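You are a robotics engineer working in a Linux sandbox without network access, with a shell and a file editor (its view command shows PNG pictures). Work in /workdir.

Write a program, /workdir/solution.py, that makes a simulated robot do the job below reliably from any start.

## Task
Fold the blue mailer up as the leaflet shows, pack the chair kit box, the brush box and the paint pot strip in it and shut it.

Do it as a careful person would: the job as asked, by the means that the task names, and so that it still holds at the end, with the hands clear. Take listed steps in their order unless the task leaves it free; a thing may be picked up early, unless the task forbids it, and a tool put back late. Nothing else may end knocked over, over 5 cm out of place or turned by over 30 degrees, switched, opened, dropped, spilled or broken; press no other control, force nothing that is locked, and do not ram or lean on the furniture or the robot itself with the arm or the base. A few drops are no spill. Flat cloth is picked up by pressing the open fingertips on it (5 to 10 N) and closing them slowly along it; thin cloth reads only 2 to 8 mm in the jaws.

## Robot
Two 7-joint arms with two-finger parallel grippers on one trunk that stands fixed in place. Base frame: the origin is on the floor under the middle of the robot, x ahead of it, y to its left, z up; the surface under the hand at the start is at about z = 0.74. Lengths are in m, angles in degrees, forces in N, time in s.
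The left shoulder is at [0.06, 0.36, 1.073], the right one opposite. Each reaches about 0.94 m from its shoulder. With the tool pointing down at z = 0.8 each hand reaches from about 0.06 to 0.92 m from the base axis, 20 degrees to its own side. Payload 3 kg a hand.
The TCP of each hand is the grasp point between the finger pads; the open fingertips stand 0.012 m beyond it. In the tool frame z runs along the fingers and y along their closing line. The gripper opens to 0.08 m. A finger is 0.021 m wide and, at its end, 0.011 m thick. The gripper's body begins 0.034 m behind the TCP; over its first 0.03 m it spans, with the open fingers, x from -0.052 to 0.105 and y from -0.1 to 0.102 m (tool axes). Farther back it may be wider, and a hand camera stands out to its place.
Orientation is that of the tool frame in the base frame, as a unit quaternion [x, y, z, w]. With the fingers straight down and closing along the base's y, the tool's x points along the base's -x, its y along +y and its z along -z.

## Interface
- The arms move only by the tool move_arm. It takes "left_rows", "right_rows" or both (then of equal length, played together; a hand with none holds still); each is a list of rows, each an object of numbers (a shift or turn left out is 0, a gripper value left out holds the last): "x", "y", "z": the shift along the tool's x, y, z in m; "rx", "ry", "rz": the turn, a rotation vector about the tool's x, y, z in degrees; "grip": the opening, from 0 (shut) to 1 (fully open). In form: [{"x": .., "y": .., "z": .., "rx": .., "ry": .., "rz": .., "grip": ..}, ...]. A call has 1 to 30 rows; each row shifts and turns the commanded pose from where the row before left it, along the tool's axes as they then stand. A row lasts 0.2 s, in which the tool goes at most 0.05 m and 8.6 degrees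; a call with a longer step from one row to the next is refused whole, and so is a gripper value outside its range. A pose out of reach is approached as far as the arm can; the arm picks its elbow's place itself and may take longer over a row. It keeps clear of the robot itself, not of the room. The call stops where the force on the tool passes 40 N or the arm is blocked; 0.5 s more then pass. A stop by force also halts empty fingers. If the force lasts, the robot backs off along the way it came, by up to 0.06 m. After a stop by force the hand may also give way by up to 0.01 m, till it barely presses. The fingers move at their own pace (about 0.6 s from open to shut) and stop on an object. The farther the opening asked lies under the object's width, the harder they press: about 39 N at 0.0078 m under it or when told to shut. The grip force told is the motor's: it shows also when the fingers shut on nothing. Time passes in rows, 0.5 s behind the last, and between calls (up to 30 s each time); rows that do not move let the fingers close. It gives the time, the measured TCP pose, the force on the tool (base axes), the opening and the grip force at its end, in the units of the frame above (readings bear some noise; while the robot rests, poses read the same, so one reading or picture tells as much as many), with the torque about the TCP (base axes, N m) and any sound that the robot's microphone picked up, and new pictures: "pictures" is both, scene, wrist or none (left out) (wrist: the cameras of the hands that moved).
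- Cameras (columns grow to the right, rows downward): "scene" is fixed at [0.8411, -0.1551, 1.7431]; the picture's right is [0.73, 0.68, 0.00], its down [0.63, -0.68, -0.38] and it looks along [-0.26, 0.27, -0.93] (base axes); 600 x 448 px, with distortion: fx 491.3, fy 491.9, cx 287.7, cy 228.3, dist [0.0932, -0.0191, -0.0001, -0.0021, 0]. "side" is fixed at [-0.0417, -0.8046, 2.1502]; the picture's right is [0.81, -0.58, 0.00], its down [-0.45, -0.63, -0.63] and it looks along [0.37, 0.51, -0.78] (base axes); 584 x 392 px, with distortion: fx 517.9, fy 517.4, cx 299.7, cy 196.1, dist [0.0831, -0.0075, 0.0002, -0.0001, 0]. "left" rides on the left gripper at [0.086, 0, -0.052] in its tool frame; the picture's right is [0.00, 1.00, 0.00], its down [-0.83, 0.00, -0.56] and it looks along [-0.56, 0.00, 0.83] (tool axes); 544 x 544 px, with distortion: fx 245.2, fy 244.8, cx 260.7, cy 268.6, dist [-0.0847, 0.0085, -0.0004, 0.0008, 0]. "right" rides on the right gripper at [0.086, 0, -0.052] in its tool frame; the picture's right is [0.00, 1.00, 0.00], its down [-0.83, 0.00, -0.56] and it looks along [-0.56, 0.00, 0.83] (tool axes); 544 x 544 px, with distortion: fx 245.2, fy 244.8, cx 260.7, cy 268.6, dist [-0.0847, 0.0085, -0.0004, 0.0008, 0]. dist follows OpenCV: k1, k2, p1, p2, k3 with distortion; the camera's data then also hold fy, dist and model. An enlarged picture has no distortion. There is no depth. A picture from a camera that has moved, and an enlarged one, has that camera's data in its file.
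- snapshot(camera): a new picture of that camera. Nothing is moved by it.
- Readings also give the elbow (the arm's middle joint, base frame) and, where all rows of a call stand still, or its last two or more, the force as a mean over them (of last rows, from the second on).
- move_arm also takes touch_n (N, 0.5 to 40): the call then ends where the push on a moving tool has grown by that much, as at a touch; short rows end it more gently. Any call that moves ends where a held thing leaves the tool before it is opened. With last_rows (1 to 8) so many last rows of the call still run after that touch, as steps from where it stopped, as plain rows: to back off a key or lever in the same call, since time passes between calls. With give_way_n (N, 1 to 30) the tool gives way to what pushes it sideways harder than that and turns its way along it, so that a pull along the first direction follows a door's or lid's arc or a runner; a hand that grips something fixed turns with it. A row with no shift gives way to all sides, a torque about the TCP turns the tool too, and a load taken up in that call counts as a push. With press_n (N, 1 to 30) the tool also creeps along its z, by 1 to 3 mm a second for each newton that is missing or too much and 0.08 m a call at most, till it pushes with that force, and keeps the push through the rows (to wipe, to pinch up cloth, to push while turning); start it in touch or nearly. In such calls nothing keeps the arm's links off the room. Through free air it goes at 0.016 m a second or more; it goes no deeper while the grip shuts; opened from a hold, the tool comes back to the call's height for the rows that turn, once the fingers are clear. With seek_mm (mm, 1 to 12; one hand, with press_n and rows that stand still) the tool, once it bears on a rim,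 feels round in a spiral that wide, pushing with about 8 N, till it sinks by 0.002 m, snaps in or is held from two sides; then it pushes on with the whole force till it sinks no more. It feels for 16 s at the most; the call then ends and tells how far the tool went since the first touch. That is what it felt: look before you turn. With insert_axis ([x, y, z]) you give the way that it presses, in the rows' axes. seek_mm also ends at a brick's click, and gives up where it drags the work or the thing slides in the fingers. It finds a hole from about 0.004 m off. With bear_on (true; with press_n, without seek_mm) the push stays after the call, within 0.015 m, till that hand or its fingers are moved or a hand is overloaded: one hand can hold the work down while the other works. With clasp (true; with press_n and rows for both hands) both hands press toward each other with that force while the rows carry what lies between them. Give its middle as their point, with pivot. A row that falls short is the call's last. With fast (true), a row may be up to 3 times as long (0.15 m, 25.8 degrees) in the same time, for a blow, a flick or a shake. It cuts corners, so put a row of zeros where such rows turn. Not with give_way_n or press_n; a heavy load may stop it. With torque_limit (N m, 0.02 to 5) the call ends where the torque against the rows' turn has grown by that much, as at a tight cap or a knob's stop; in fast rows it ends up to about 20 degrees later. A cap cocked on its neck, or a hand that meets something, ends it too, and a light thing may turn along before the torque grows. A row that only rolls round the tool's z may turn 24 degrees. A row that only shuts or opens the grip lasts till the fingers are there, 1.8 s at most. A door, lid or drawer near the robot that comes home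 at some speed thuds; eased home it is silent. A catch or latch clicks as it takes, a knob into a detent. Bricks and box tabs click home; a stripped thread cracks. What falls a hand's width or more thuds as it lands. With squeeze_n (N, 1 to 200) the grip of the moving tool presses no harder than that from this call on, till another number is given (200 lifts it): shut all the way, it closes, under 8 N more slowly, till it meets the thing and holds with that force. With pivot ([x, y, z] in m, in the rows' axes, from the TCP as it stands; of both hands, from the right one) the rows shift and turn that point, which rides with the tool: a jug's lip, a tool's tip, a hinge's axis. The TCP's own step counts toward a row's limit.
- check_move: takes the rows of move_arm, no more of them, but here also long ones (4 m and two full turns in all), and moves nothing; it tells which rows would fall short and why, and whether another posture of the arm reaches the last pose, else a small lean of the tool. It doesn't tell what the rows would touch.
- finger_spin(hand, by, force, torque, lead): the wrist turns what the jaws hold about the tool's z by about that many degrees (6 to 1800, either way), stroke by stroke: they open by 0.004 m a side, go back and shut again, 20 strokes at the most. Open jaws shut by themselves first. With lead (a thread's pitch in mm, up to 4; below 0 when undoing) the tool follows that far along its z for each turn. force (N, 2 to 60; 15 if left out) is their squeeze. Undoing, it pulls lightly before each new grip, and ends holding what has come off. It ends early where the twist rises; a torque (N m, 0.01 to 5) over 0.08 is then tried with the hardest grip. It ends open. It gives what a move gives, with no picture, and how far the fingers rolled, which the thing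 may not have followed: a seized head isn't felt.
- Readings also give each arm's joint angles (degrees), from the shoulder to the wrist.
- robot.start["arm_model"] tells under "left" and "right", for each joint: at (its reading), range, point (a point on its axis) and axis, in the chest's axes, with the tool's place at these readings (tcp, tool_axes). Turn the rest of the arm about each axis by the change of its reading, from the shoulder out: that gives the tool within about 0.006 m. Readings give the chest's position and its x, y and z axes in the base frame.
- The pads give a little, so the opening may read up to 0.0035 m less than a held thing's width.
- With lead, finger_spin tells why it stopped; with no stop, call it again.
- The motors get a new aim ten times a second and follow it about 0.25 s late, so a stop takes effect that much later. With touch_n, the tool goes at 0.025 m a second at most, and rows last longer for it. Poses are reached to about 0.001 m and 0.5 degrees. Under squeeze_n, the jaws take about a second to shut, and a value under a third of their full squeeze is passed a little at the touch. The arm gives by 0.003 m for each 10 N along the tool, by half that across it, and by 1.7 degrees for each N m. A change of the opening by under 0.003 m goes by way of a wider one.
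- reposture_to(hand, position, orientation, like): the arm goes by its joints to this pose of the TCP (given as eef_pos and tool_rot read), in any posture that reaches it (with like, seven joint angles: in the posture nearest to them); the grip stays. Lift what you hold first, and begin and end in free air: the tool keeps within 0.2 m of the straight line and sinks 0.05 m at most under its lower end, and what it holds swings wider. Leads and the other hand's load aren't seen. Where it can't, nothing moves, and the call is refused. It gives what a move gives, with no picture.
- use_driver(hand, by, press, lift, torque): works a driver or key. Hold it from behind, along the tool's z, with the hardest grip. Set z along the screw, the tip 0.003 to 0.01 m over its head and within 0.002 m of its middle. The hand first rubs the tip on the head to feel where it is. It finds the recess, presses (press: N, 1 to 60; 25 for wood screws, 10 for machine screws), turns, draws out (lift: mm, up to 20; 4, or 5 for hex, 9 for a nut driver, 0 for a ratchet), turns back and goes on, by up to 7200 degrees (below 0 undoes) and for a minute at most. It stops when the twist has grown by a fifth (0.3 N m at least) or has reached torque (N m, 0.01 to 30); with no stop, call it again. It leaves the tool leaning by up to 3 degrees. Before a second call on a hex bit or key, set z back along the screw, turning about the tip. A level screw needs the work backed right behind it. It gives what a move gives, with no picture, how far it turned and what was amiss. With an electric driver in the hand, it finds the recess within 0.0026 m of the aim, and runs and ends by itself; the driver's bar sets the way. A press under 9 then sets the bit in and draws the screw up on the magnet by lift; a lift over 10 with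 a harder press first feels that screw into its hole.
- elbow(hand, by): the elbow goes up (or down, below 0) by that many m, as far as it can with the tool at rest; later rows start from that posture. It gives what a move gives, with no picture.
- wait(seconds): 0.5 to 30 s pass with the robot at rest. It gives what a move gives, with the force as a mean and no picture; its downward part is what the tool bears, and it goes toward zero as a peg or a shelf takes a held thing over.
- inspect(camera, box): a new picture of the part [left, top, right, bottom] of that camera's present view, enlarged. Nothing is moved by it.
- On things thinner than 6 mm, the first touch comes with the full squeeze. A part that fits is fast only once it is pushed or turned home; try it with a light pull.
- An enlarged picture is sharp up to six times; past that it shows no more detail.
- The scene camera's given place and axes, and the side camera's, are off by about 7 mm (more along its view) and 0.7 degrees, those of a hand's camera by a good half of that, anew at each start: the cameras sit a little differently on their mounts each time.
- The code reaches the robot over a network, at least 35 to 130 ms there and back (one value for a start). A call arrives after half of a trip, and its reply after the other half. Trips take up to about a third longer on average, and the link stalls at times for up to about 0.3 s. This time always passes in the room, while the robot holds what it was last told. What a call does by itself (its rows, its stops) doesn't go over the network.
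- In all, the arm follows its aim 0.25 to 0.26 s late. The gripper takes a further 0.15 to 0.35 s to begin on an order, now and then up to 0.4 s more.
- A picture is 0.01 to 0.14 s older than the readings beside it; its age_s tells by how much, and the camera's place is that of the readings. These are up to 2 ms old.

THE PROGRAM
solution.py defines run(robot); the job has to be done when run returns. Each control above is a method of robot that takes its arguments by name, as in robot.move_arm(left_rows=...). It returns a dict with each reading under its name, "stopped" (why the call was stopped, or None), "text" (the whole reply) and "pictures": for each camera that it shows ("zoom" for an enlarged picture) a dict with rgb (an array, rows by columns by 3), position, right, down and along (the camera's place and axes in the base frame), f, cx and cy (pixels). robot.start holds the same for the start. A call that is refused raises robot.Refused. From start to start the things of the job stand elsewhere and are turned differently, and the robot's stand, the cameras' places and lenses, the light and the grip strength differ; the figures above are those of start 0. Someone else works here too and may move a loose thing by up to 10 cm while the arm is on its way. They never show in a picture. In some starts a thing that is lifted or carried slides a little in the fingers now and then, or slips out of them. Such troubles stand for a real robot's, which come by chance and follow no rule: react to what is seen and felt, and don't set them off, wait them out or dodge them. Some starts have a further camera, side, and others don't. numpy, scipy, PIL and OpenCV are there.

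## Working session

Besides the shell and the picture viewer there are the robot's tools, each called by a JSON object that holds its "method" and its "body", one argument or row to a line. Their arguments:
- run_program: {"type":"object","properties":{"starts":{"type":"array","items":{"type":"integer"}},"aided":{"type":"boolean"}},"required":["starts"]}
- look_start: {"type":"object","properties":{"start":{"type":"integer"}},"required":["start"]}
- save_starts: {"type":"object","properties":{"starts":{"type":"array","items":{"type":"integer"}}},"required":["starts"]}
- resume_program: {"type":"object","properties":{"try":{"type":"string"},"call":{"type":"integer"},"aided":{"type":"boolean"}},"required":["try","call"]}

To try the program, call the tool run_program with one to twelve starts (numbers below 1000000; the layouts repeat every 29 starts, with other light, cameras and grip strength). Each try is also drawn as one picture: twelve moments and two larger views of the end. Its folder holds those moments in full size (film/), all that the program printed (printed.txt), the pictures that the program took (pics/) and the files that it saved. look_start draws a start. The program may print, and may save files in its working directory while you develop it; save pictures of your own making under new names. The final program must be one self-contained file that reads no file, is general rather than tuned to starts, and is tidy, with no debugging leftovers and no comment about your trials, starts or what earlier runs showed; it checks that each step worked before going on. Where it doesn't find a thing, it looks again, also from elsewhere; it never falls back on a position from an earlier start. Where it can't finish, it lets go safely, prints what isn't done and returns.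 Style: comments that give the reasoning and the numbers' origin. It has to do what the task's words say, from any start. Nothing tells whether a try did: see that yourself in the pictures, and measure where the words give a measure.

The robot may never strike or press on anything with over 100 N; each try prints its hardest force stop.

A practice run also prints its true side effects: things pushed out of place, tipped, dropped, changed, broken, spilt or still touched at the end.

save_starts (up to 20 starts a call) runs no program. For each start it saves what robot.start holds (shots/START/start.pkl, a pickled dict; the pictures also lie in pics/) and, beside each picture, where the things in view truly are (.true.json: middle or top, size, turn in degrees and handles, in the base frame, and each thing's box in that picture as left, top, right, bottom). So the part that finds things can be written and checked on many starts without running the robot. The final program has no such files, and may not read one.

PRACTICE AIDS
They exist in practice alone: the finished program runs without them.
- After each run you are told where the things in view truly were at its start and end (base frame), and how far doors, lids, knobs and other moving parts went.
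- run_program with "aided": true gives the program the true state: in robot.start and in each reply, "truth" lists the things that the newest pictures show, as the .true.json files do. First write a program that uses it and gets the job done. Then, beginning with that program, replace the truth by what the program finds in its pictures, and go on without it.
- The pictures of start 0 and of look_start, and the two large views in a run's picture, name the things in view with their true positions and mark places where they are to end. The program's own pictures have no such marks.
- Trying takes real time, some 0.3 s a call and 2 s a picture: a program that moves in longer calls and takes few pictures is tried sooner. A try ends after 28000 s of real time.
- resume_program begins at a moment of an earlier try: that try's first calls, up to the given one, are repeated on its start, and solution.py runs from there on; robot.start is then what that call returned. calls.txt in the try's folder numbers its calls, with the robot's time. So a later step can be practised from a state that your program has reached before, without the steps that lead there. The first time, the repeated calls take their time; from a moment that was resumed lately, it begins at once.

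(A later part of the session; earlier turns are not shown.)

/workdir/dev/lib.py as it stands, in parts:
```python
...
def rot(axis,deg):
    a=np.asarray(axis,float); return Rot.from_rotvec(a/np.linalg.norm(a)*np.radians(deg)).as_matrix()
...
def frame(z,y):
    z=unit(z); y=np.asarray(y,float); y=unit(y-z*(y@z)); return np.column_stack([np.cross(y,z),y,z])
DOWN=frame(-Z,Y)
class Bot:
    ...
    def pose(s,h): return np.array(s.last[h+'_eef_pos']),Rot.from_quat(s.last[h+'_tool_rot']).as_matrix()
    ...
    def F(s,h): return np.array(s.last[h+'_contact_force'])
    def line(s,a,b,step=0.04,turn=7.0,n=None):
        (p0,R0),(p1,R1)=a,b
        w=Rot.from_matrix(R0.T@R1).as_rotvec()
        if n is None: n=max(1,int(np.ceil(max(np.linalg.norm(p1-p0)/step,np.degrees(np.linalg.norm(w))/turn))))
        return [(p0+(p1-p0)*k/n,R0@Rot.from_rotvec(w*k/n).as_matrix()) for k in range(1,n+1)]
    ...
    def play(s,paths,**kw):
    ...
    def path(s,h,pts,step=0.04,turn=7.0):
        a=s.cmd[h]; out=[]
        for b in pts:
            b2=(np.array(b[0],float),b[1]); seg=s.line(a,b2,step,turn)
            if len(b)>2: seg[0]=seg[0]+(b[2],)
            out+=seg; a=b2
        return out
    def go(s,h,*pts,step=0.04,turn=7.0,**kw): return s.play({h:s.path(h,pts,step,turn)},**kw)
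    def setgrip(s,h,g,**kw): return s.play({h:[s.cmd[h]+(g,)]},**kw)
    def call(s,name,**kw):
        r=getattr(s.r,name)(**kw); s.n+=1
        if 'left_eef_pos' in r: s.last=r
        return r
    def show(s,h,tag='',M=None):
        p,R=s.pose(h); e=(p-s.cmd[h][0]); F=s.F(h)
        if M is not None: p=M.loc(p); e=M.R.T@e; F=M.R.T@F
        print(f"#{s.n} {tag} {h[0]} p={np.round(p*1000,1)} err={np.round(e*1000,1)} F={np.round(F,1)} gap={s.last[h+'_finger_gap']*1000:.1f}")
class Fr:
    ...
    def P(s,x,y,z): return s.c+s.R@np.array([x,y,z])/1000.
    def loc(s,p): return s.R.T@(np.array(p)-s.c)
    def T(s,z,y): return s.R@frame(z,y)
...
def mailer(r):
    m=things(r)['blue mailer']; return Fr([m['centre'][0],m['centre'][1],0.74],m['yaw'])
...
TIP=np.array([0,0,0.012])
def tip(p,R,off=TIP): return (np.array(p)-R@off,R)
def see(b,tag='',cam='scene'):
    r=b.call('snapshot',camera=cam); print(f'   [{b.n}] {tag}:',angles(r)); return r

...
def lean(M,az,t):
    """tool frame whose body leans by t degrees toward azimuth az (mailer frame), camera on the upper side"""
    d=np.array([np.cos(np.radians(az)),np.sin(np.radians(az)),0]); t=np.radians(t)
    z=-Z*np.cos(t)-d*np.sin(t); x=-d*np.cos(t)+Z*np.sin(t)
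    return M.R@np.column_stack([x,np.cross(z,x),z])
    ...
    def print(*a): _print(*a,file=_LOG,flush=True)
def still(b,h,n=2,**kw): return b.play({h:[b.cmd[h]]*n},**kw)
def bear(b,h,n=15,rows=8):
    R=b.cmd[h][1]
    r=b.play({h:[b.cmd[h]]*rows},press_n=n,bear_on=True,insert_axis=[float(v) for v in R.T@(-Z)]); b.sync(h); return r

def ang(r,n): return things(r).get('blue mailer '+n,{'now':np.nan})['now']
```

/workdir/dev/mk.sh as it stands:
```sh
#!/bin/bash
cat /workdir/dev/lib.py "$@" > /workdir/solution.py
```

{"method": "run_program", "body": {
  "starts": [25],
  "aided": true
}}

```text
start 25: the program ran to its end; ended at 111 s after 64 calls; force stops 0; side effects: mailer right side is still touched; picture: runs/014_start25/film.png
truly, at the start (base frame, m): blue mailer middle [0.596, 0.073, 0.741], turned -99.0 degrees; chair kit box middle [0.525, -0.408, 0.76], turned -6.0 degrees; blue mailer inside top [0.6, 0.073, 0.743], turned -99.0 degrees; brush box middle [0.534, -0.324, 0.76], turned -6.0 degrees; paint pot strip middle [0.542, -0.249, 0.76], turned -6.0 degrees; blue mailer left back ear middle [0.694, 0.167, 0.741], turned to 0.0 degrees (shut 90.0, open 0.0); blue mailer left outer wall middle [0.614, 0.194, 0.741], turned to -0.0 degrees (shut 90.0, open 0.0); blue mailer back wall middle [0.68, 0.061, 0.741], turned to -0.0 degrees (shut 90.0, open 0.0); blue mailer left wall top middle [0.619, 0.231, 0.741], turned to -0.0 degrees (shut 90.0, open 0.0); blue mailer left front ear middle [0.529, 0.192, 0.741], turned to -0.0 degrees (shut 90.0, open 0.0); blue mailer left inner wall middle [0.625, 0.266, 0.741], turned to -0.0 degrees (shut 90.0, open 0.0); blue mailer left lid wing middle [0.777, 0.149, 0.741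], turned to 0.0 degrees (shut 90.0, open 0.0); blue mailer front wall middle [0.512, 0.086, 0.741], turned to 0.0 degrees (shut 90.0, open 0.0); blue mailer lid middle [0.762, 0.048, 0.741], turned to -0.0 degrees (shut 90.0, open 0.0); blue mailer right back ear middle [0.662, -0.045, 0.741], turned to 0.0 degrees (shut 90.0, open 0.0); blue mailer right outer wall middle [0.578, -0.047, 0.741], turned to -0.0 degrees (shut 90.0, open 0.0)
truly, at the end (base frame, m): blue mailer middle [0.597, 0.075, 0.741], turned -99.0 degrees; chair kit box middle [0.525, -0.408, 0.76], turned -6.0 degrees; blue mailer inside top [0.601, 0.074, 0.743], turned -99.0 degrees; brush box middle [0.534, -0.324, 0.76], turned -6.0 degrees; paint pot strip middle [0.542, -0.249, 0.76], turned -6.0 degrees; blue mailer front wall middle [0.514, 0.088, 0.742], turned to 0.0 degrees (shut 90.0, open 0.0); blue mailer back wall middle [0.682, 0.062, 0.741], turned to 0.0 degrees (shut 90.0, open 0.0); blue mailer right outer wall middle [0.579, -0.046, 0.741], turned to -0.0 degrees (shut 90.0, open 0.0); blue mailer left outer wall middle [0.616, 0.196, 0.742], turned to 0.0 degrees (shut 90.0, open 0.0); blue mailer right front ear middle [0.499, -0.019, 0.742], turned to 0.0 degrees (shut 90.0, open 0.0); blue mailer right back ear middle [0.664, -0.044, 0.742], turned to 0.0 degrees (shut 90.0, open 0.0); blue mailer left front ear middle [0.531, 0.194, 0.742], turned to 0.0 degrees (shut 90.0, open 0.0); blue mailer left back ear middle [0.696, 0.169, 0.742], turned to 0.0 degrees (shut 90.0, open 0.0); blue mailer right wall top middle [0.574, -0.082, 0.741], turned to 0.0 degrees (shut 90.0, open 0.0); blue mailer left wall top middle [0.621, 0.232, 0.742], turned to 0.0 degrees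 (shut 90.0, open 0.0); blue mailer lid middle [0.764, 0.05, 0.741], turned to -0.0 degrees (shut 90.0, open 0.0)
truly, parts that move: blue mailer left back ear turns from 90 (shut) to 0 (open) degrees: 0 at the start, 0 to 0 on the way, 0 at the end; blue mailer left outer wall turns from 90 (shut) to 0 (open) degrees: -0 at the start, -0 to -0 on the way, 0 at the end; blue mailer back wall turns from 90 (shut) to 0 (open) degrees: -0 at the start, -0 to -0 on the way, 0 at the end; blue mailer left wall top turns from 90 (shut) to 0 (open) degrees: -0 at the start, -0 to -0 on the way, 0 at the end; blue mailer left front ear turns from 90 (shut) to 0 (open) degrees: -0 at the start, -0 to -0 on the way, 0 at the end; blue mailer left inner wall turns from 90 (shut) to 0 (open) degrees: -0 at the start, -0 to -0 on the way, -0 at the end; blue mailer left lid wing turns from 90 (shut) to 0 (open) degrees: 0 at the start, 0 to 0 on the way, 0 at the end; blue mailer front wall turns from 90 (shut) to 0 (open) degrees: 0 at the start, 0 to 0 on the way, 0 at the end
```

```bash
cd /workdir; dev/lg | grep -v stopped
```

```text
/workdir/runs/014_start25
lean 40 dir [-0.644  0.     0.765] h 15.9 F [-0.4  0.2  0.9]
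lean 45 dir [-0.706 -0.005  0.708] h 16.0 F [ 0.8  0.7 -0.1]
lean 50 dir [-0.767  0.007  0.642] h 15.8 F [-0.4 -0.1  0.3]
lean 55 dir [-0.817  0.002  0.576] h 16.4 F [-0.8 -0.4  1.1]
lean 60 dir [-0.866 -0.002  0.499] h 22.7 F [0.8 0.2 0.7]
lean 70 dir [-0.939 -0.003  0.343] h 33.2 F [0.6 0.  0.5]
camdown 15 dir [0.255 0.002 0.967] h 14.4 F [-0.5  0.2  1. ]
camdown 20 dir [0.345 0.001 0.938] h 15.1 F [-0.6  0.4  0.5]
camdown 25 dir [0.42  0.003 0.908] h 15.3 F [-0.3  0.3  0.8]
  SHORT right [-0.0017 -0.0007  0.0191] right hand out of reach, approached as far as the arm can: row 4 (row 4: joint 2, 7 at its end (1 is at the shoulder); short by 0.006 m and 0.0 degrees)
  SHORT right [-0.0043 -0.002   0.0464] right hand out of reach, approached as far as the arm can: row 8 (row 8: joint 2, 7 at its end (1 is at the shoulder); short by 0.003 m and 1.0 degrees)
camdown 30 dir [ 0.5   -0.005  0.866] h 42.3 F [ 0.6  0.4 -0.9]
  SHORT right [-0.0035 -0.0012  0.018 ] right hand out of reach, approached as far as the arm can: row 3 (row 3: joint 2, 7 at its end (1 is at the shoulder); short by 0.003 m and 2.0 degrees)
  SHORT right [-0.0139 -0.0049  0.0188] right hand out of reach, approached as far as the arm can: row 26 (row 26: joint 2, 7 at its end (1 is at the shoulder); short by 0.003 m and 0.0 degrees)
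camdown 40 dir [0.598 0.027 0.801] h 35.7 F [ 0.5 -0.2  0.3]
  SHORT right [-0.0021 -0.0013  0.0496] right hand out of reach, approached as far as the arm can: row 2 (row 2: the arm is stretched; short by 0.003 m and 0.0 degrees)
roll -40 dir [0.006 0.64  0.768] h 44.4 F [-0.5  0.4  0.1]
roll -30 dir [-0.004  0.5    0.866] h 20.6 F [-0.5  0.   0.4]
roll -20 dir [0.004 0.343 0.939] h 14.7 F [0.5 0.7 0.4]
roll -10 dir [0.002 0.176 0.984] h 13.5 F [-0.5 -0.1 -0.2]
roll -5 dir [-0.003  0.086  0.996] h 12.9 F [ 0.2 -0.3  0.7]
roll 5 dir [ 0.003 -0.086  0.996] h 12.7 F [-0.3 -0.8  0.2]
roll 10 dir [ 0.    -0.178  0.984] h 13.7 F [-0.1 -0.6  0.6]
roll 20 dir [ 0.   -0.34  0.94] h 14.7 F [-0.5 -0.3 -0.2]
roll 30 dir [-0.002 -0.5    0.866] h 20.5 F [0.7 0.1 0.8]
```

```bash
cd /workdir; cat > dev/e6.py <<'EOF'
def run(robot):
    b=Bot(robot); M=mailer(robot.start); h='right'
    RL=lean(M,140,40); RR=M.R@frame(-Z,-Y); x=65
    b.play({'left':b.path('left',[tip(M.P(-55,15,60),RL)+(0.5,)]),'right':b.path('right',[tip(M.P(x,-135,100),RR)+(0,)])})
    b.go('right',tip(M.P(x,-135,6),RR),step=0.025); b.go('right',tip(M.P(x,-135,-5),RR),step=0.001,touch_n=3)
    z0=M.loc(b.pose('right')[0]+RR@TIP)[2]*1000+0.2; print('z0',z0)
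    b.go('left',tip(M.P(-55,15,12),RL),step=0.02); bear(b,'left',25,10); b.show('left','press',M)
    for ins,dth in [(0.7,10),(1.5,10),(1.5,5)]:
        b.go('right',tip(M.P(x,-135,z0+8),RR),step=0.02);b.go('right',tip(M.P(x,-135,z0),RR),step=0.004)
        r=b.go('right',tip(M.P(x,-115,z0),RR),step=0.001,touch_n=3); b.show('right','edge',M)
        y0=M.loc(b.pose('right')[0])[1]*1000
        def at(th):
            t=np.radians(th); return tip(M.P(x,y0+ins+65.5*(1-np.cos(t)),z0+65.5*np.sin(t)-th*0.1),RR)
        b.play({h:[at(t) for t in range(0,51,dth)]}); b.show(h,'lift',M); r=see(b,'held')
        if ang(r,'front wall')>20: break
        b.go('right',tip(M.P(x,-135,60),RR))
    else: return
    b.go('right',tip(M.P(x,-140,45),RR)); r=see(b,'free')
    b.call('wait',seconds=10); r=see(b,'10 s')
    p,R=b.cmd['left']; b.go('left',(p+0.05*Z,R),((0.5,0.45,1.05),DOWN))
    def Rt(t): return M.R@rot(X,-t)@frame(-Z,-Y)
    x=40
    for target in (60,90,110,120,130):
        M=mailer(r); th=ang(r,'front wall')
        def at(th,rad,a=None):
            t=np.radians(th); return (M.P(x,-51.5-rad*np.cos(t),1.5+rad*np.sin(t)),Rt((th if a is None else a)-90))
        a=max(th,58)
        p,R=at(th,62,a); p[2]=max(p[2],0.74+0.104*np.cos(np.radians(a))-0.034*np.sin(np.radians(a))+0.004)
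        b.go(h,(p-0.04*R[:,2],R,0.5),step=0.02); b.go(h,(p,R),step=0.01); b.show(h,'round',M); see(b)
        b.play({h:[(q[0],q[1],0) for q in b.line(b.cmd[h],at(a,58),n=4)]},squeeze_n=15); still(b,h,3); b.show(h,'pinch',M); see(b)
        if b.last[h+'_finger_gap']<0.001: print('miss'); 
        b.go(h,*[at(t,58) for t in np.linspace(a,target,8)[1:]],turn=4); b.show(h,f'to {target}',M); print(b.last[h+'_torque']); see(b,'held')
        b.setgrip(h,1); p,R=b.cmd[h]; b.go(h,(p-0.05*R[:,2],R)); r=see(b,'free')
    b.call('wait',seconds=10); r=see(b,'10 s')
    b.call('wait',seconds=30); r=see(b,'40 s')
EOF
dev/mk.sh dev/e6.py
```

```text
(no output)
```

{"method": "run_program", "body": {
  "starts": [25],
  "aided": true
}}

```text
start 25: the program ran to its end; ended at 33 s after 23 calls; force stops 0; side effects: mailer is still touched; picture: runs/015_start25/film.png
truly, at the start (base frame, m): blue mailer middle [0.596, 0.073, 0.741], turned -99.0 degrees; chair kit box middle [0.525, -0.408, 0.76], turned -6.0 degrees; blue mailer inside top [0.6, 0.073, 0.743], turned -99.0 degrees; brush box middle [0.534, -0.324, 0.76], turned -6.0 degrees; paint pot strip middle [0.542, -0.249, 0.76], turned -6.0 degrees; blue mailer left back ear middle [0.694, 0.167, 0.741], turned to 0.0 degrees (shut 90.0, open 0.0); blue mailer left outer wall middle [0.614, 0.194, 0.741], turned to -0.0 degrees (shut 90.0, open 0.0); blue mailer back wall middle [0.68, 0.061, 0.741], turned to -0.0 degrees (shut 90.0, open 0.0); blue mailer left wall top middle [0.619, 0.231, 0.741], turned to -0.0 degrees (shut 90.0, open 0.0); blue mailer left front ear middle [0.529, 0.192, 0.741], turned to -0.0 degrees (shut 90.0, open 0.0); blue mailer left inner wall middle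 [0.625, 0.266, 0.741], turned to -0.0 degrees (shut 90.0, open 0.0); blue mailer left lid wing middle [0.777, 0.149, 0.741], turned to 0.0 degrees (shut 90.0, open 0.0); blue mailer front wall middle [0.512, 0.086, 0.741], turned to 0.0 degrees (shut 90.0, open 0.0); blue mailer lid middle [0.762, 0.048, 0.741], turned to -0.0 degrees (shut 90.0, open 0.0); blue mailer right back ear middle [0.662, -0.045, 0.741], turned to 0.0 degrees (shut 90.0, open 0.0); blue mailer right outer wall middle [0.578, -0.047, 0.741], turned to -0.0 degrees (shut 90.0, open 0.0)
truly, at the end (base frame, m): blue mailer middle [0.597, 0.073, 0.741], turned -99.0 degrees; chair kit box middle [0.525, -0.408, 0.76], turned -6.0 degrees; blue mailer inside top [0.601, 0.073, 0.743], turned -99.0 degrees; brush box middle [0.534, -0.324, 0.76], turned -6.0 degrees; paint pot strip middle [0.542, -0.249, 0.76], turned -6.0 degrees; blue mailer left outer wall middle [0.616, 0.194, 0.741], turned to 0.0 degrees (shut 90.0, open 0.0); blue mailer left back ear middle [0.696, 0.167, 0.742], turned to 0.0 degrees (shut 90.0, open 0.0); blue mailer back wall middle [0.681, 0.06, 0.741], turned to 0.0 degrees (shut 90.0, open 0.0); blue mailer right front ear middle [0.498, -0.021, 0.742], turned to -0.0 degrees (shut 90.0, open 0.0); blue mailer left wall top middle [0.621, 0.23, 0.742], turned to -0.0 degrees (shut 90.0, open 0.0); blue mailer front wall middle [0.513, 0.086, 0.742], turned to 0.9 degrees (shut 90.0, open 0.0); blue mailer left front ear middle [0.531, 0.192, 0.742], turned to 0.0 degrees (shut 90.0, open 0.0); blue mailer left inner wall middle [0.627, 0.266, 0.742], turned to -0.0 degrees (shut 90.0, open 0.0); blue mailer left lid wing middle [0.779, 0.148, 0.742], turned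 to 0.0 degrees (shut 90.0, open 0.0); blue mailer lid middle [0.764, 0.048, 0.742], turned to -0.0 degrees (shut 90.0, open 0.0); blue mailer right outer wall middle [0.579, -0.048, 0.742], turned to 0.0 degrees (shut 90.0, open 0.0)
truly, parts that move: blue mailer left back ear turns from 90 (shut) to 0 (open) degrees: 0 at the start, 0 to 0 on the way, 0 at the end; blue mailer left outer wall turns from 90 (shut) to 0 (open) degrees: -0 at the start, -0 to -0 on the way, 0 at the end; blue mailer back wall turns from 90 (shut) to 0 (open) degrees: -0 at the start, -0 to -0 on the way, 0 at the end; blue mailer left wall top turns from 90 (shut) to 0 (open) degrees: -0 at the start, -0 to -0 on the way, -0 at the end; blue mailer left front ear turns from 90 (shut) to 0 (open) degrees: -0 at the start, -0 to -0 on the way, 0 at the end; blue mailer left inner wall turns from 90 (shut) to 0 (open) degrees: -0 at the start, -0 to -0 on the way, -0 at the end; blue mailer left lid wing turns from 90 (shut) to 0 (open) degrees: 0 at the start, 0 to 0 on the way, 0 at the end; blue mailer front wall turns from 90 (shut) to 0 (open) degrees: 0 at the start, 0 to 0.9 on the way, 0.9 at the end
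```

```bash
cd /workdir; dev/lg | grep -v stopped
```

```text
/workdir/runs/015_start25
z0 0.2
#5 press l p=[-59.6  20.3  18.3] err=[0. 0. 0.] F=[-0.7 -7.9 24.5] gap=40.3
#8 edge r p=[  64.7 -128.1   12.2] err=[0. 0. 0.] F=[ 0.7 -1.7  1.9] gap=0.3
#9 lift r p=[  64.5 -103.7   57.7] err=[-0.5  0.3  0.3] F=[ 0.  -0.2  1. ] gap=0.3
   [10] held: FW=1 | [0.597, 0.073, 0.741] yaw -99.0 tilt 0
#14 edge r p=[  63.6 -133.8   12.4] err=[0. 0. 0.] F=[ 0.5 -0.1  0.4] gap=0.3
#15 lift r p=[  65.1 -108.1   56.9] err=[ 0.1  0.8 -0.5] F=[0.2 0.  0.1] gap=0.3
   [16] held: FW=1 | [0.597, 0.073, 0.741] yaw -99.0 tilt 0
#20 edge r p=[  65.4 -134.2   12.1] err=[0. 0. 0.] F=[0.  0.6 2.7] gap=0.3
#21 lift r p=[  66.1 -109.3   55.4] err=[ 1.1  0.  -2. ] F=[-0.1  0.5  0.7] gap=0.3
   [22] held: FW=1 | [0.597, 0.073, 0.741] yaw -99.0 tilt 0
```

```bash
cd /workdir; python3 - <<'EOF'
s=open('dev/e6.py').read()
a=s.index("    for ins,dth in"); c=s.index("    else: return")
s=s[:a]+'''    for mode,ins,dth in [('y',2.5,10),('pad',2.5,10),('pad',3.5,10)]:
        print('TRIAL',mode,ins)
        off=TIP+[0,-0.011,0]; g=0
        if mode=='pad': RR=M.R@rot(X,2.5)@frame(-Z,-Y); off=TIP+[0,0.04,0]; g=1
        b.go('right',tip(M.P(x,-124,30),RR,off)+(g,),tip(M.P(x,-124,8),RR,off),step=0.02);b.go('right',tip(M.P(x,-124,1.2),RR,off),step=0.004); still(b,h)
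        r=b.go('right',tip(M.P(x,-110,1.2),RR,off),step=0.001,touch_n=3); b.show('right','edge',M)
        y0=M.loc(b.pose('right')[0]+RR@off)[1]*1000; print('y0',y0)
        b.go(h,tip(M.P(x,y0-1,-0.3),RR,off)); b.show(h,'down',M)
        def at(th):
            t=np.radians(th); return tip(M.P(x,y0+ins+65.5*(1-np.cos(t)),0+65.5*np.sin(t)-th*0.1),RR,off)
        b.play({h:[at(0)]+[at(t) for t in range(0,51,dth)]}); b.show(h,'lift',M); r=see(b,'held')
        if ang(r,'front wall')>20: break
        b.go('right',tip(M.P(x,-125,60),RR,off))
'''+s[c:]
s=s.replace("b.go('right',tip(M.P(x,-140,45),RR)); r=see(b,'free')","b.go('right',tip(M.P(x,-122,45),RR,off),tip(M.P(x,-122,75),RR,off),step=0.01); r=see(b,'free')")
open('dev/e6.py','w').write(s)
EOF
dev/mk.sh dev/e6.py
```

```text
(no output)
```

{"method": "run_program", "body": {
  "starts": [25],
  "aided": true
}}

```text
start 25: the program ran to its end; ended at 40 s after 29 calls; force stops 0; side effects: mailer is still touched; picture: runs/016_start25/film.png
truly, at the start (base frame, m): blue mailer middle [0.596, 0.073, 0.741], turned -99.0 degrees; chair kit box middle [0.525, -0.408, 0.76], turned -6.0 degrees; blue mailer inside top [0.6, 0.073, 0.743], turned -99.0 degrees; brush box middle [0.534, -0.324, 0.76], turned -6.0 degrees; paint pot strip middle [0.542, -0.249, 0.76], turned -6.0 degrees; blue mailer left back ear middle [0.694, 0.167, 0.741], turned to 0.0 degrees (shut 90.0, open 0.0); blue mailer left outer wall middle [0.614, 0.194, 0.741], turned to -0.0 degrees (shut 90.0, open 0.0); blue mailer back wall middle [0.68, 0.061, 0.741], turned to -0.0 degrees (shut 90.0, open 0.0); blue mailer left wall top middle [0.619, 0.231, 0.741], turned to -0.0 degrees (shut 90.0, open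 0.0); blue mailer left front ear middle [0.529, 0.192, 0.741], turned to -0.0 degrees (shut 90.0, open 0.0); blue mailer left inner wall middle [0.625, 0.266, 0.741], turned to -0.0 degrees (shut 90.0, open 0.0); blue mailer left lid wing middle [0.777, 0.149, 0.741], turned to 0.0 degrees (shut 90.0, open 0.0); blue mailer front wall middle [0.512, 0.086, 0.741], turned to 0.0 degrees (shut 90.0, open 0.0); blue mailer lid middle [0.762, 0.048, 0.741], turned to -0.0 degrees (shut 90.0, open 0.0); blue mailer right back ear middle [0.662, -0.045, 0.741], turned to 0.0 degrees (shut 90.0, open 0.0); blue mailer right outer wall middle [0.578, -0.047, 0.741], turned to -0.0 degrees (shut 90.0, open 0.0)
truly, at the end (base frame, m): blue mailer middle [0.599, 0.073, 0.741], turned -98.0 degrees; chair kit box middle [0.525, -0.408, 0.76], turned -6.0 degrees; blue mailer inside top [0.603, 0.072, 0.743], turned -98.0 degrees; brush box middle [0.534, -0.324, 0.76], turned -6.0 degrees; paint pot strip middle [0.542, -0.249, 0.76], turned -6.0 degrees; blue mailer left outer wall middle [0.616, 0.194, 0.741], turned to 0.0 degrees (shut 90.0, open 0.0); blue mailer left back ear middle [0.697, 0.168, 0.742], turned to 0.0 degrees (shut 90.0, open 0.0); blue mailer right front ear middle [0.501, -0.022, 0.742], turned to 0.0 degrees (shut 90.0, open 0.0); blue mailer back wall middle [0.683, 0.061, 0.741], turned to 0.0 degrees (shut 90.0, open 0.0); blue mailer front wall middle [0.515, 0.085, 0.742], turned to 0.9 degrees (shut 90.0, open 0.0); blue mailer left wall top middle [0.621, 0.23, 0.742], turned to -0.0 degrees (shut 90.0, open 0.0); blue mailer left front ear middle [0.531, 0.191, 0.742], turned to 0.0 degrees (shut 90.0, open 0.0); blue mailer right outer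 wall middle [0.581, -0.048, 0.742], turned to 0.0 degrees (shut 90.0, open 0.0); blue mailer left inner wall middle [0.626, 0.266, 0.742], turned to -0.0 degrees (shut 90.0, open 0.0); blue mailer right wall top middle [0.576, -0.084, 0.742], turned to -0.0 degrees (shut 90.0, open 0.0); blue mailer left lid wing middle [0.779, 0.15, 0.742], turned to 0.0 degrees (shut 90.0, open 0.0)
truly, parts that move: blue mailer left back ear turns from 90 (shut) to 0 (open) degrees: 0 at the start, 0 to 0 on the way, 0 at the end; blue mailer left outer wall turns from 90 (shut) to 0 (open) degrees: -0 at the start, -0 to 0.1 on the way, 0 at the end; blue mailer back wall turns from 90 (shut) to 0 (open) degrees: -0 at the start, -0 to -0 on the way, 0 at the end; blue mailer left wall top turns from 90 (shut) to 0 (open) degrees: -0 at the start, -0 to -0 on the way, -0 at the end; blue mailer left front ear turns from 90 (shut) to 0 (open) degrees: -0 at the start, -0 to -0 on the way, 0 at the end; blue mailer left inner wall turns from 90 (shut) to 0 (open) degrees: -0 at the start, -0 to -0 on the way, -0 at the end; blue mailer left lid wing turns from 90 (shut) to 0 (open) degrees: 0 at the start, 0 to 0 on the way, 0 at the end; blue mailer front wall turns from 90 (shut) to 0 (open) degrees: 0 at the start, 0 to 0.9 on the way, 0.9 at the end
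```

```bash
cd /workdir; dev/lg | grep -v stopped
```

```text
/workdir/runs/016_start25
z0 0.2
#5 press l p=[-59.8  20.   18.6] err=[0. 0. 0.] F=[-0.2 -8.7 23.9] gap=40.1
TRIAL y 2.5
#9 edge r p=[  65.5 -127.9   13.4] err=[0. 0. 0.] F=[-0.4  0.4  0.4] gap=0.3
y0 -116.92560673799748
#10 down r p=[  64.2 -128.6   11.7] err=[-0.8  0.3  0. ] F=[1.3 1.6 2.1] gap=0.3
#11 lift r p=[  64.3 -102.5   56.8] err=[-0.7 -0.5 -0.4] F=[-0.4 -0.6  0.6] gap=0.3
   [12] held: | [0.597, 0.073, 0.741] yaw -98.0 tilt 0
TRIAL pad 2.5
#17 edge r p=[ 64.4 -81.3  14.1] err=[0. 0. 0.] F=[-0.6  0.2  0.1] gap=80.1
y0 -120.76300793414289
#18 down r p=[ 65.  -82.1  14.4] err=[0.  0.2 1. ] F=[-1.5  0.9  1.1] gap=80.0
#19 lift r p=[ 65.3 -54.9  59.7] err=[0.3 0.6 0.8] F=[-0.2  0.5  0.7] gap=80.0
   [20] held: | [0.598, 0.073, 0.741] yaw -98.0 tilt 0
TRIAL pad 3.5
#25 edge r p=[ 65.1 -76.7  14.6] err=[0. 0. 0.] F=[-0.3 -0.8 -0.3] gap=80.0
y0 -116.09940215040851
#26 down r p=[ 65.  -77.6  14.2] err=[0.  0.1 0.8] F=[-0.7 -0.3 -0.1] gap=80.0
#27 lift r p=[ 64.4 -49.   59.2] err=[-0.6  0.7  0.3] F=[-0.3 -0.7 -1.2] gap=80.0
   [28] held: FW=1 | [0.599, 0.073, 0.741] yaw -98.0 tilt 0
```

```bash
cd /workdir; cat > dev/e7.py <<'EOF'
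def run(robot):
    b=Bot(robot); M=mailer(robot.start); h='right'
    b.go('left',((0.5,0.45,1.05),DOWN))
    R0=M.R@frame(-Z,-Y); R1=frame(-Z,-X)
    b.go(h,tip(M.P(0,0,60),R0)+(1,)); b.go(h,tip(M.P(0,0,8),R0),step=0.02); b.go(h,tip(M.P(0,0,-2),R0),step=0.003)
    b.go(h,tip((0.522,0.073,0.738),R1),step=0.01,turn=3); b.go(h,tip((0.522,0.073,0.82),R1)); r=see(b)
    M=mailer(r); x=40
    def Rt(t): return M.R@rot(X,-t)@frame(-Z,-Y)
    def at(th,rad,a=None):
        t=np.radians(th); return (M.P(x,-51.5-rad*np.cos(t),1.5+rad*np.sin(t)),Rt((th if a is None else a)-90))
    p,R=at(0,60,40)
    b.go(h,(p+np.array([-0.03,0,0.08]),R,0.7),(p+np.array([-0.03,0,0.0]),R),step=0.02); b.go(h,(p,R),step=0.01); b.show(h,'round',M); see(b)
    b.go(h,at(20,58,40),step=0.005); see(b)
    b.play({h:[(q[0],q[1],0) for q in b.line(b.cmd[h],at(40,58),n=6)]},squeeze_n=20); still(b,h,3); b.show(h,'pinch',M); r=see(b)
    a=40
    for target in (60,90,110,120,130):
        for t in np.arange(a+10,target+1,10):
            b.go(h,at(t,58),turn=4); still(b,h,6); b.show(h,f'to {t}',M); T=np.array(b.last[h+'_torque'])+np.cross(b.pose(h)[0]-M.P(0,-51.5,1.5),b.F(h)); print('  T',M.R.T@T)
        see(b,'held')
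        b.setgrip(h,1); p,R=b.cmd[h]; b.go(h,(p-0.04*R[:,2],R)); r=see(b,'free')
        b.call('wait',seconds=10); r=see(b,'10 s')
        if target==130: break
        M=mailer(r); th=ang(r,'front wall'); a=max(th,45)
        if not th>10: return
        p,R=at(th,60,a)
        b.go(h,(p-0.04*R[:,2],R,0.5),step=0.02); b.go(h,(p,R),step=0.01)
        b.play({h:[(q[0],q[1],0) for q in b.line(b.cmd[h],at(a,58),n=4)]}); still(b,h,3); b.show(h,'pinch',M)
        a=10*(a//10)
    b.call('wait',seconds=30); r=see(b,'40 s')
EOF
dev/mk.sh dev/e7.py
```

```text
(no output)
```

{"method": "run_program", "body": {
  "starts": [25],
  "aided": true
}}

```text
start 25: the program ran to its end; ended at 40 s after 25 calls; force stops 0; side effects: none; picture: runs/017_start25/film.png
truly, at the start (base frame, m): blue mailer middle [0.596, 0.073, 0.741], turned -99.0 degrees; chair kit box middle [0.525, -0.408, 0.76], turned -6.0 degrees; blue mailer inside top [0.6, 0.073, 0.743], turned -99.0 degrees; brush box middle [0.534, -0.324, 0.76], turned -6.0 degrees; paint pot strip middle [0.542, -0.249, 0.76], turned -6.0 degrees; blue mailer left back ear middle [0.694, 0.167, 0.741], turned to 0.0 degrees (shut 90.0, open 0.0); blue mailer left outer wall middle [0.614, 0.194, 0.741], turned to -0.0 degrees (shut 90.0, open 0.0); blue mailer back wall middle [0.68, 0.061, 0.741], turned to -0.0 degrees (shut 90.0, open 0.0); blue mailer left wall top middle [0.619, 0.231, 0.741], turned to -0.0 degrees (shut 90.0, open 0.0); blue mailer left front ear middle [0.529, 0.192, 0.741], turned to -0.0 degrees (shut 90.0, open 0.0); blue mailer left inner wall middle [0.625, 0.266, 0.741], turned to -0.0 degrees (shut 90.0, open 0.0); blue mailer left lid wing middle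 [0.777, 0.149, 0.741], turned to 0.0 degrees (shut 90.0, open 0.0); blue mailer front wall middle [0.512, 0.086, 0.741], turned to 0.0 degrees (shut 90.0, open 0.0); blue mailer lid middle [0.762, 0.048, 0.741], turned to -0.0 degrees (shut 90.0, open 0.0); blue mailer right back ear middle [0.662, -0.045, 0.741], turned to 0.0 degrees (shut 90.0, open 0.0); blue mailer right outer wall middle [0.578, -0.047, 0.741], turned to -0.0 degrees (shut 90.0, open 0.0)
truly, at the end (base frame, m): blue mailer middle [0.573, 0.07, 0.742], turned -96.0 degrees; chair kit box middle [0.525, -0.408, 0.76], turned -6.0 degrees; blue mailer inside top [0.577, 0.069, 0.743], turned -96.0 degrees; brush box middle [0.534, -0.324, 0.76], turned -6.0 degrees; paint pot strip middle [0.542, -0.249, 0.76], turned -6.0 degrees; blue mailer front wall middle [0.489, 0.079, 0.742], turned to 0.2 degrees (shut 90.0, open 0.0); blue mailer right front ear middle [0.478, -0.029, 0.742], turned to 0.1 degrees (shut 90.0, open 0.0); blue mailer right outer wall middle [0.56, -0.052, 0.742], turned to 0.0 degrees (shut 90.0, open 0.0); blue mailer left front ear middle [0.501, 0.185, 0.742], turned to 0.1 degrees (shut 90.0, open 0.0); blue mailer right wall top middle [0.556, -0.088, 0.742], turned to -0.0 degrees (shut 90.0, open 0.0); blue mailer right inner wall middle [0.552, -0.124, 0.742], turned to -0.0 degrees (shut 90.0, open 0.0); blue mailer left outer wall middle [0.586, 0.191, 0.742], turned to -0.0 degrees (shut 90.0, open 0.0); blue mailer back wall middle [0.657, 0.061, 0.742], turned to -0.1 degrees (shut 90.0, open 0.0); blue mailer right back ear middle [0.644, -0.046, 0.742], turned to 0.1 degrees (shut 90.0, open 0.0); blue mailer left wall top middle [0.59, 0.228, 0.742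], turned to 0.0 degrees (shut 90.0, open 0.0); blue mailer left back ear middle [0.667, 0.168, 0.742], turned to 0.1 degrees (shut 90.0, open 0.0)
truly, parts that move: blue mailer left back ear turns from 90 (shut) to 0 (open) degrees: 0 at the start, 0 to 0.1 on the way, 0.1 at the end; blue mailer left outer wall turns from 90 (shut) to 0 (open) degrees: -0 at the start, -0 to -0 on the way, -0 at the end; blue mailer back wall turns from 90 (shut) to 0 (open) degrees: -0 at the start, -0.1 to -0 on the way, -0.1 at the end; blue mailer left wall top turns from 90 (shut) to 0 (open) degrees: -0 at the start, -0 to -0 on the way, 0 at the end; blue mailer left front ear turns from 90 (shut) to 0 (open) degrees: -0 at the start, -0 to 0.1 on the way, 0.1 at the end; blue mailer left inner wall turns from 90 (shut) to 0 (open) degrees: -0 at the start, -0 to -0 on the way, -0 at the end; blue mailer left lid wing turns from 90 (shut) to 0 (open) degrees: 0 at the start, 0 to 0 on the way, 0 at the end; blue mailer front wall turns from 90 (shut) to 0 (open) degrees: 0 at the start, 0 to 0.2 on the way, 0.2 at the end
```

```bash
cd /workdir; dev/lg | grep -v stopped
```

```text
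/workdir/runs/017_start25
   [7] : | [0.552, 0.072, 0.742] yaw -97.0 tilt 0
#9 round r p=[  40.6 -110.9    1. ] err=[ 0.6  0.6 -0.5] F=[-0.8  0.1  0.9] gap=56.0
   [10] : | [0.552, 0.072, 0.742] yaw -97.0 tilt 0
   [12] : | [0.552, 0.072, 0.742] yaw -97.0 tilt 0
#14 pinch r p=[ 40.5 -96.   38.9] err=[ 0.5 -0.   0.1] F=[0.8 0.4 0.8] gap=0.2
   [15] : | [0.573, 0.07, 0.742] yaw -96.0 tilt 0
#17 to 50 r p=[ 39.5 -89.   45.9] err=[-0.5 -0.3 -0. ] F=[-0.1  0.1  0.2] gap=0.2
  T [-0.0225 -0.0042 -0.0107]
#19 to 60 r p=[ 40.3 -80.9  51.9] err=[ 0.3 -0.4  0.2] F=[-0.5  0.6  0.1] gap=0.2
  T [-0.0256 -0.0271  0.0118]
   [20] held: | [0.573, 0.07, 0.742] yaw -96.0 tilt 0
   [23] free: | [0.573, 0.07, 0.742] yaw -96.0 tilt 0
   [25] 10 s: | [0.573, 0.07, 0.742] yaw -96.0 tilt 0
```

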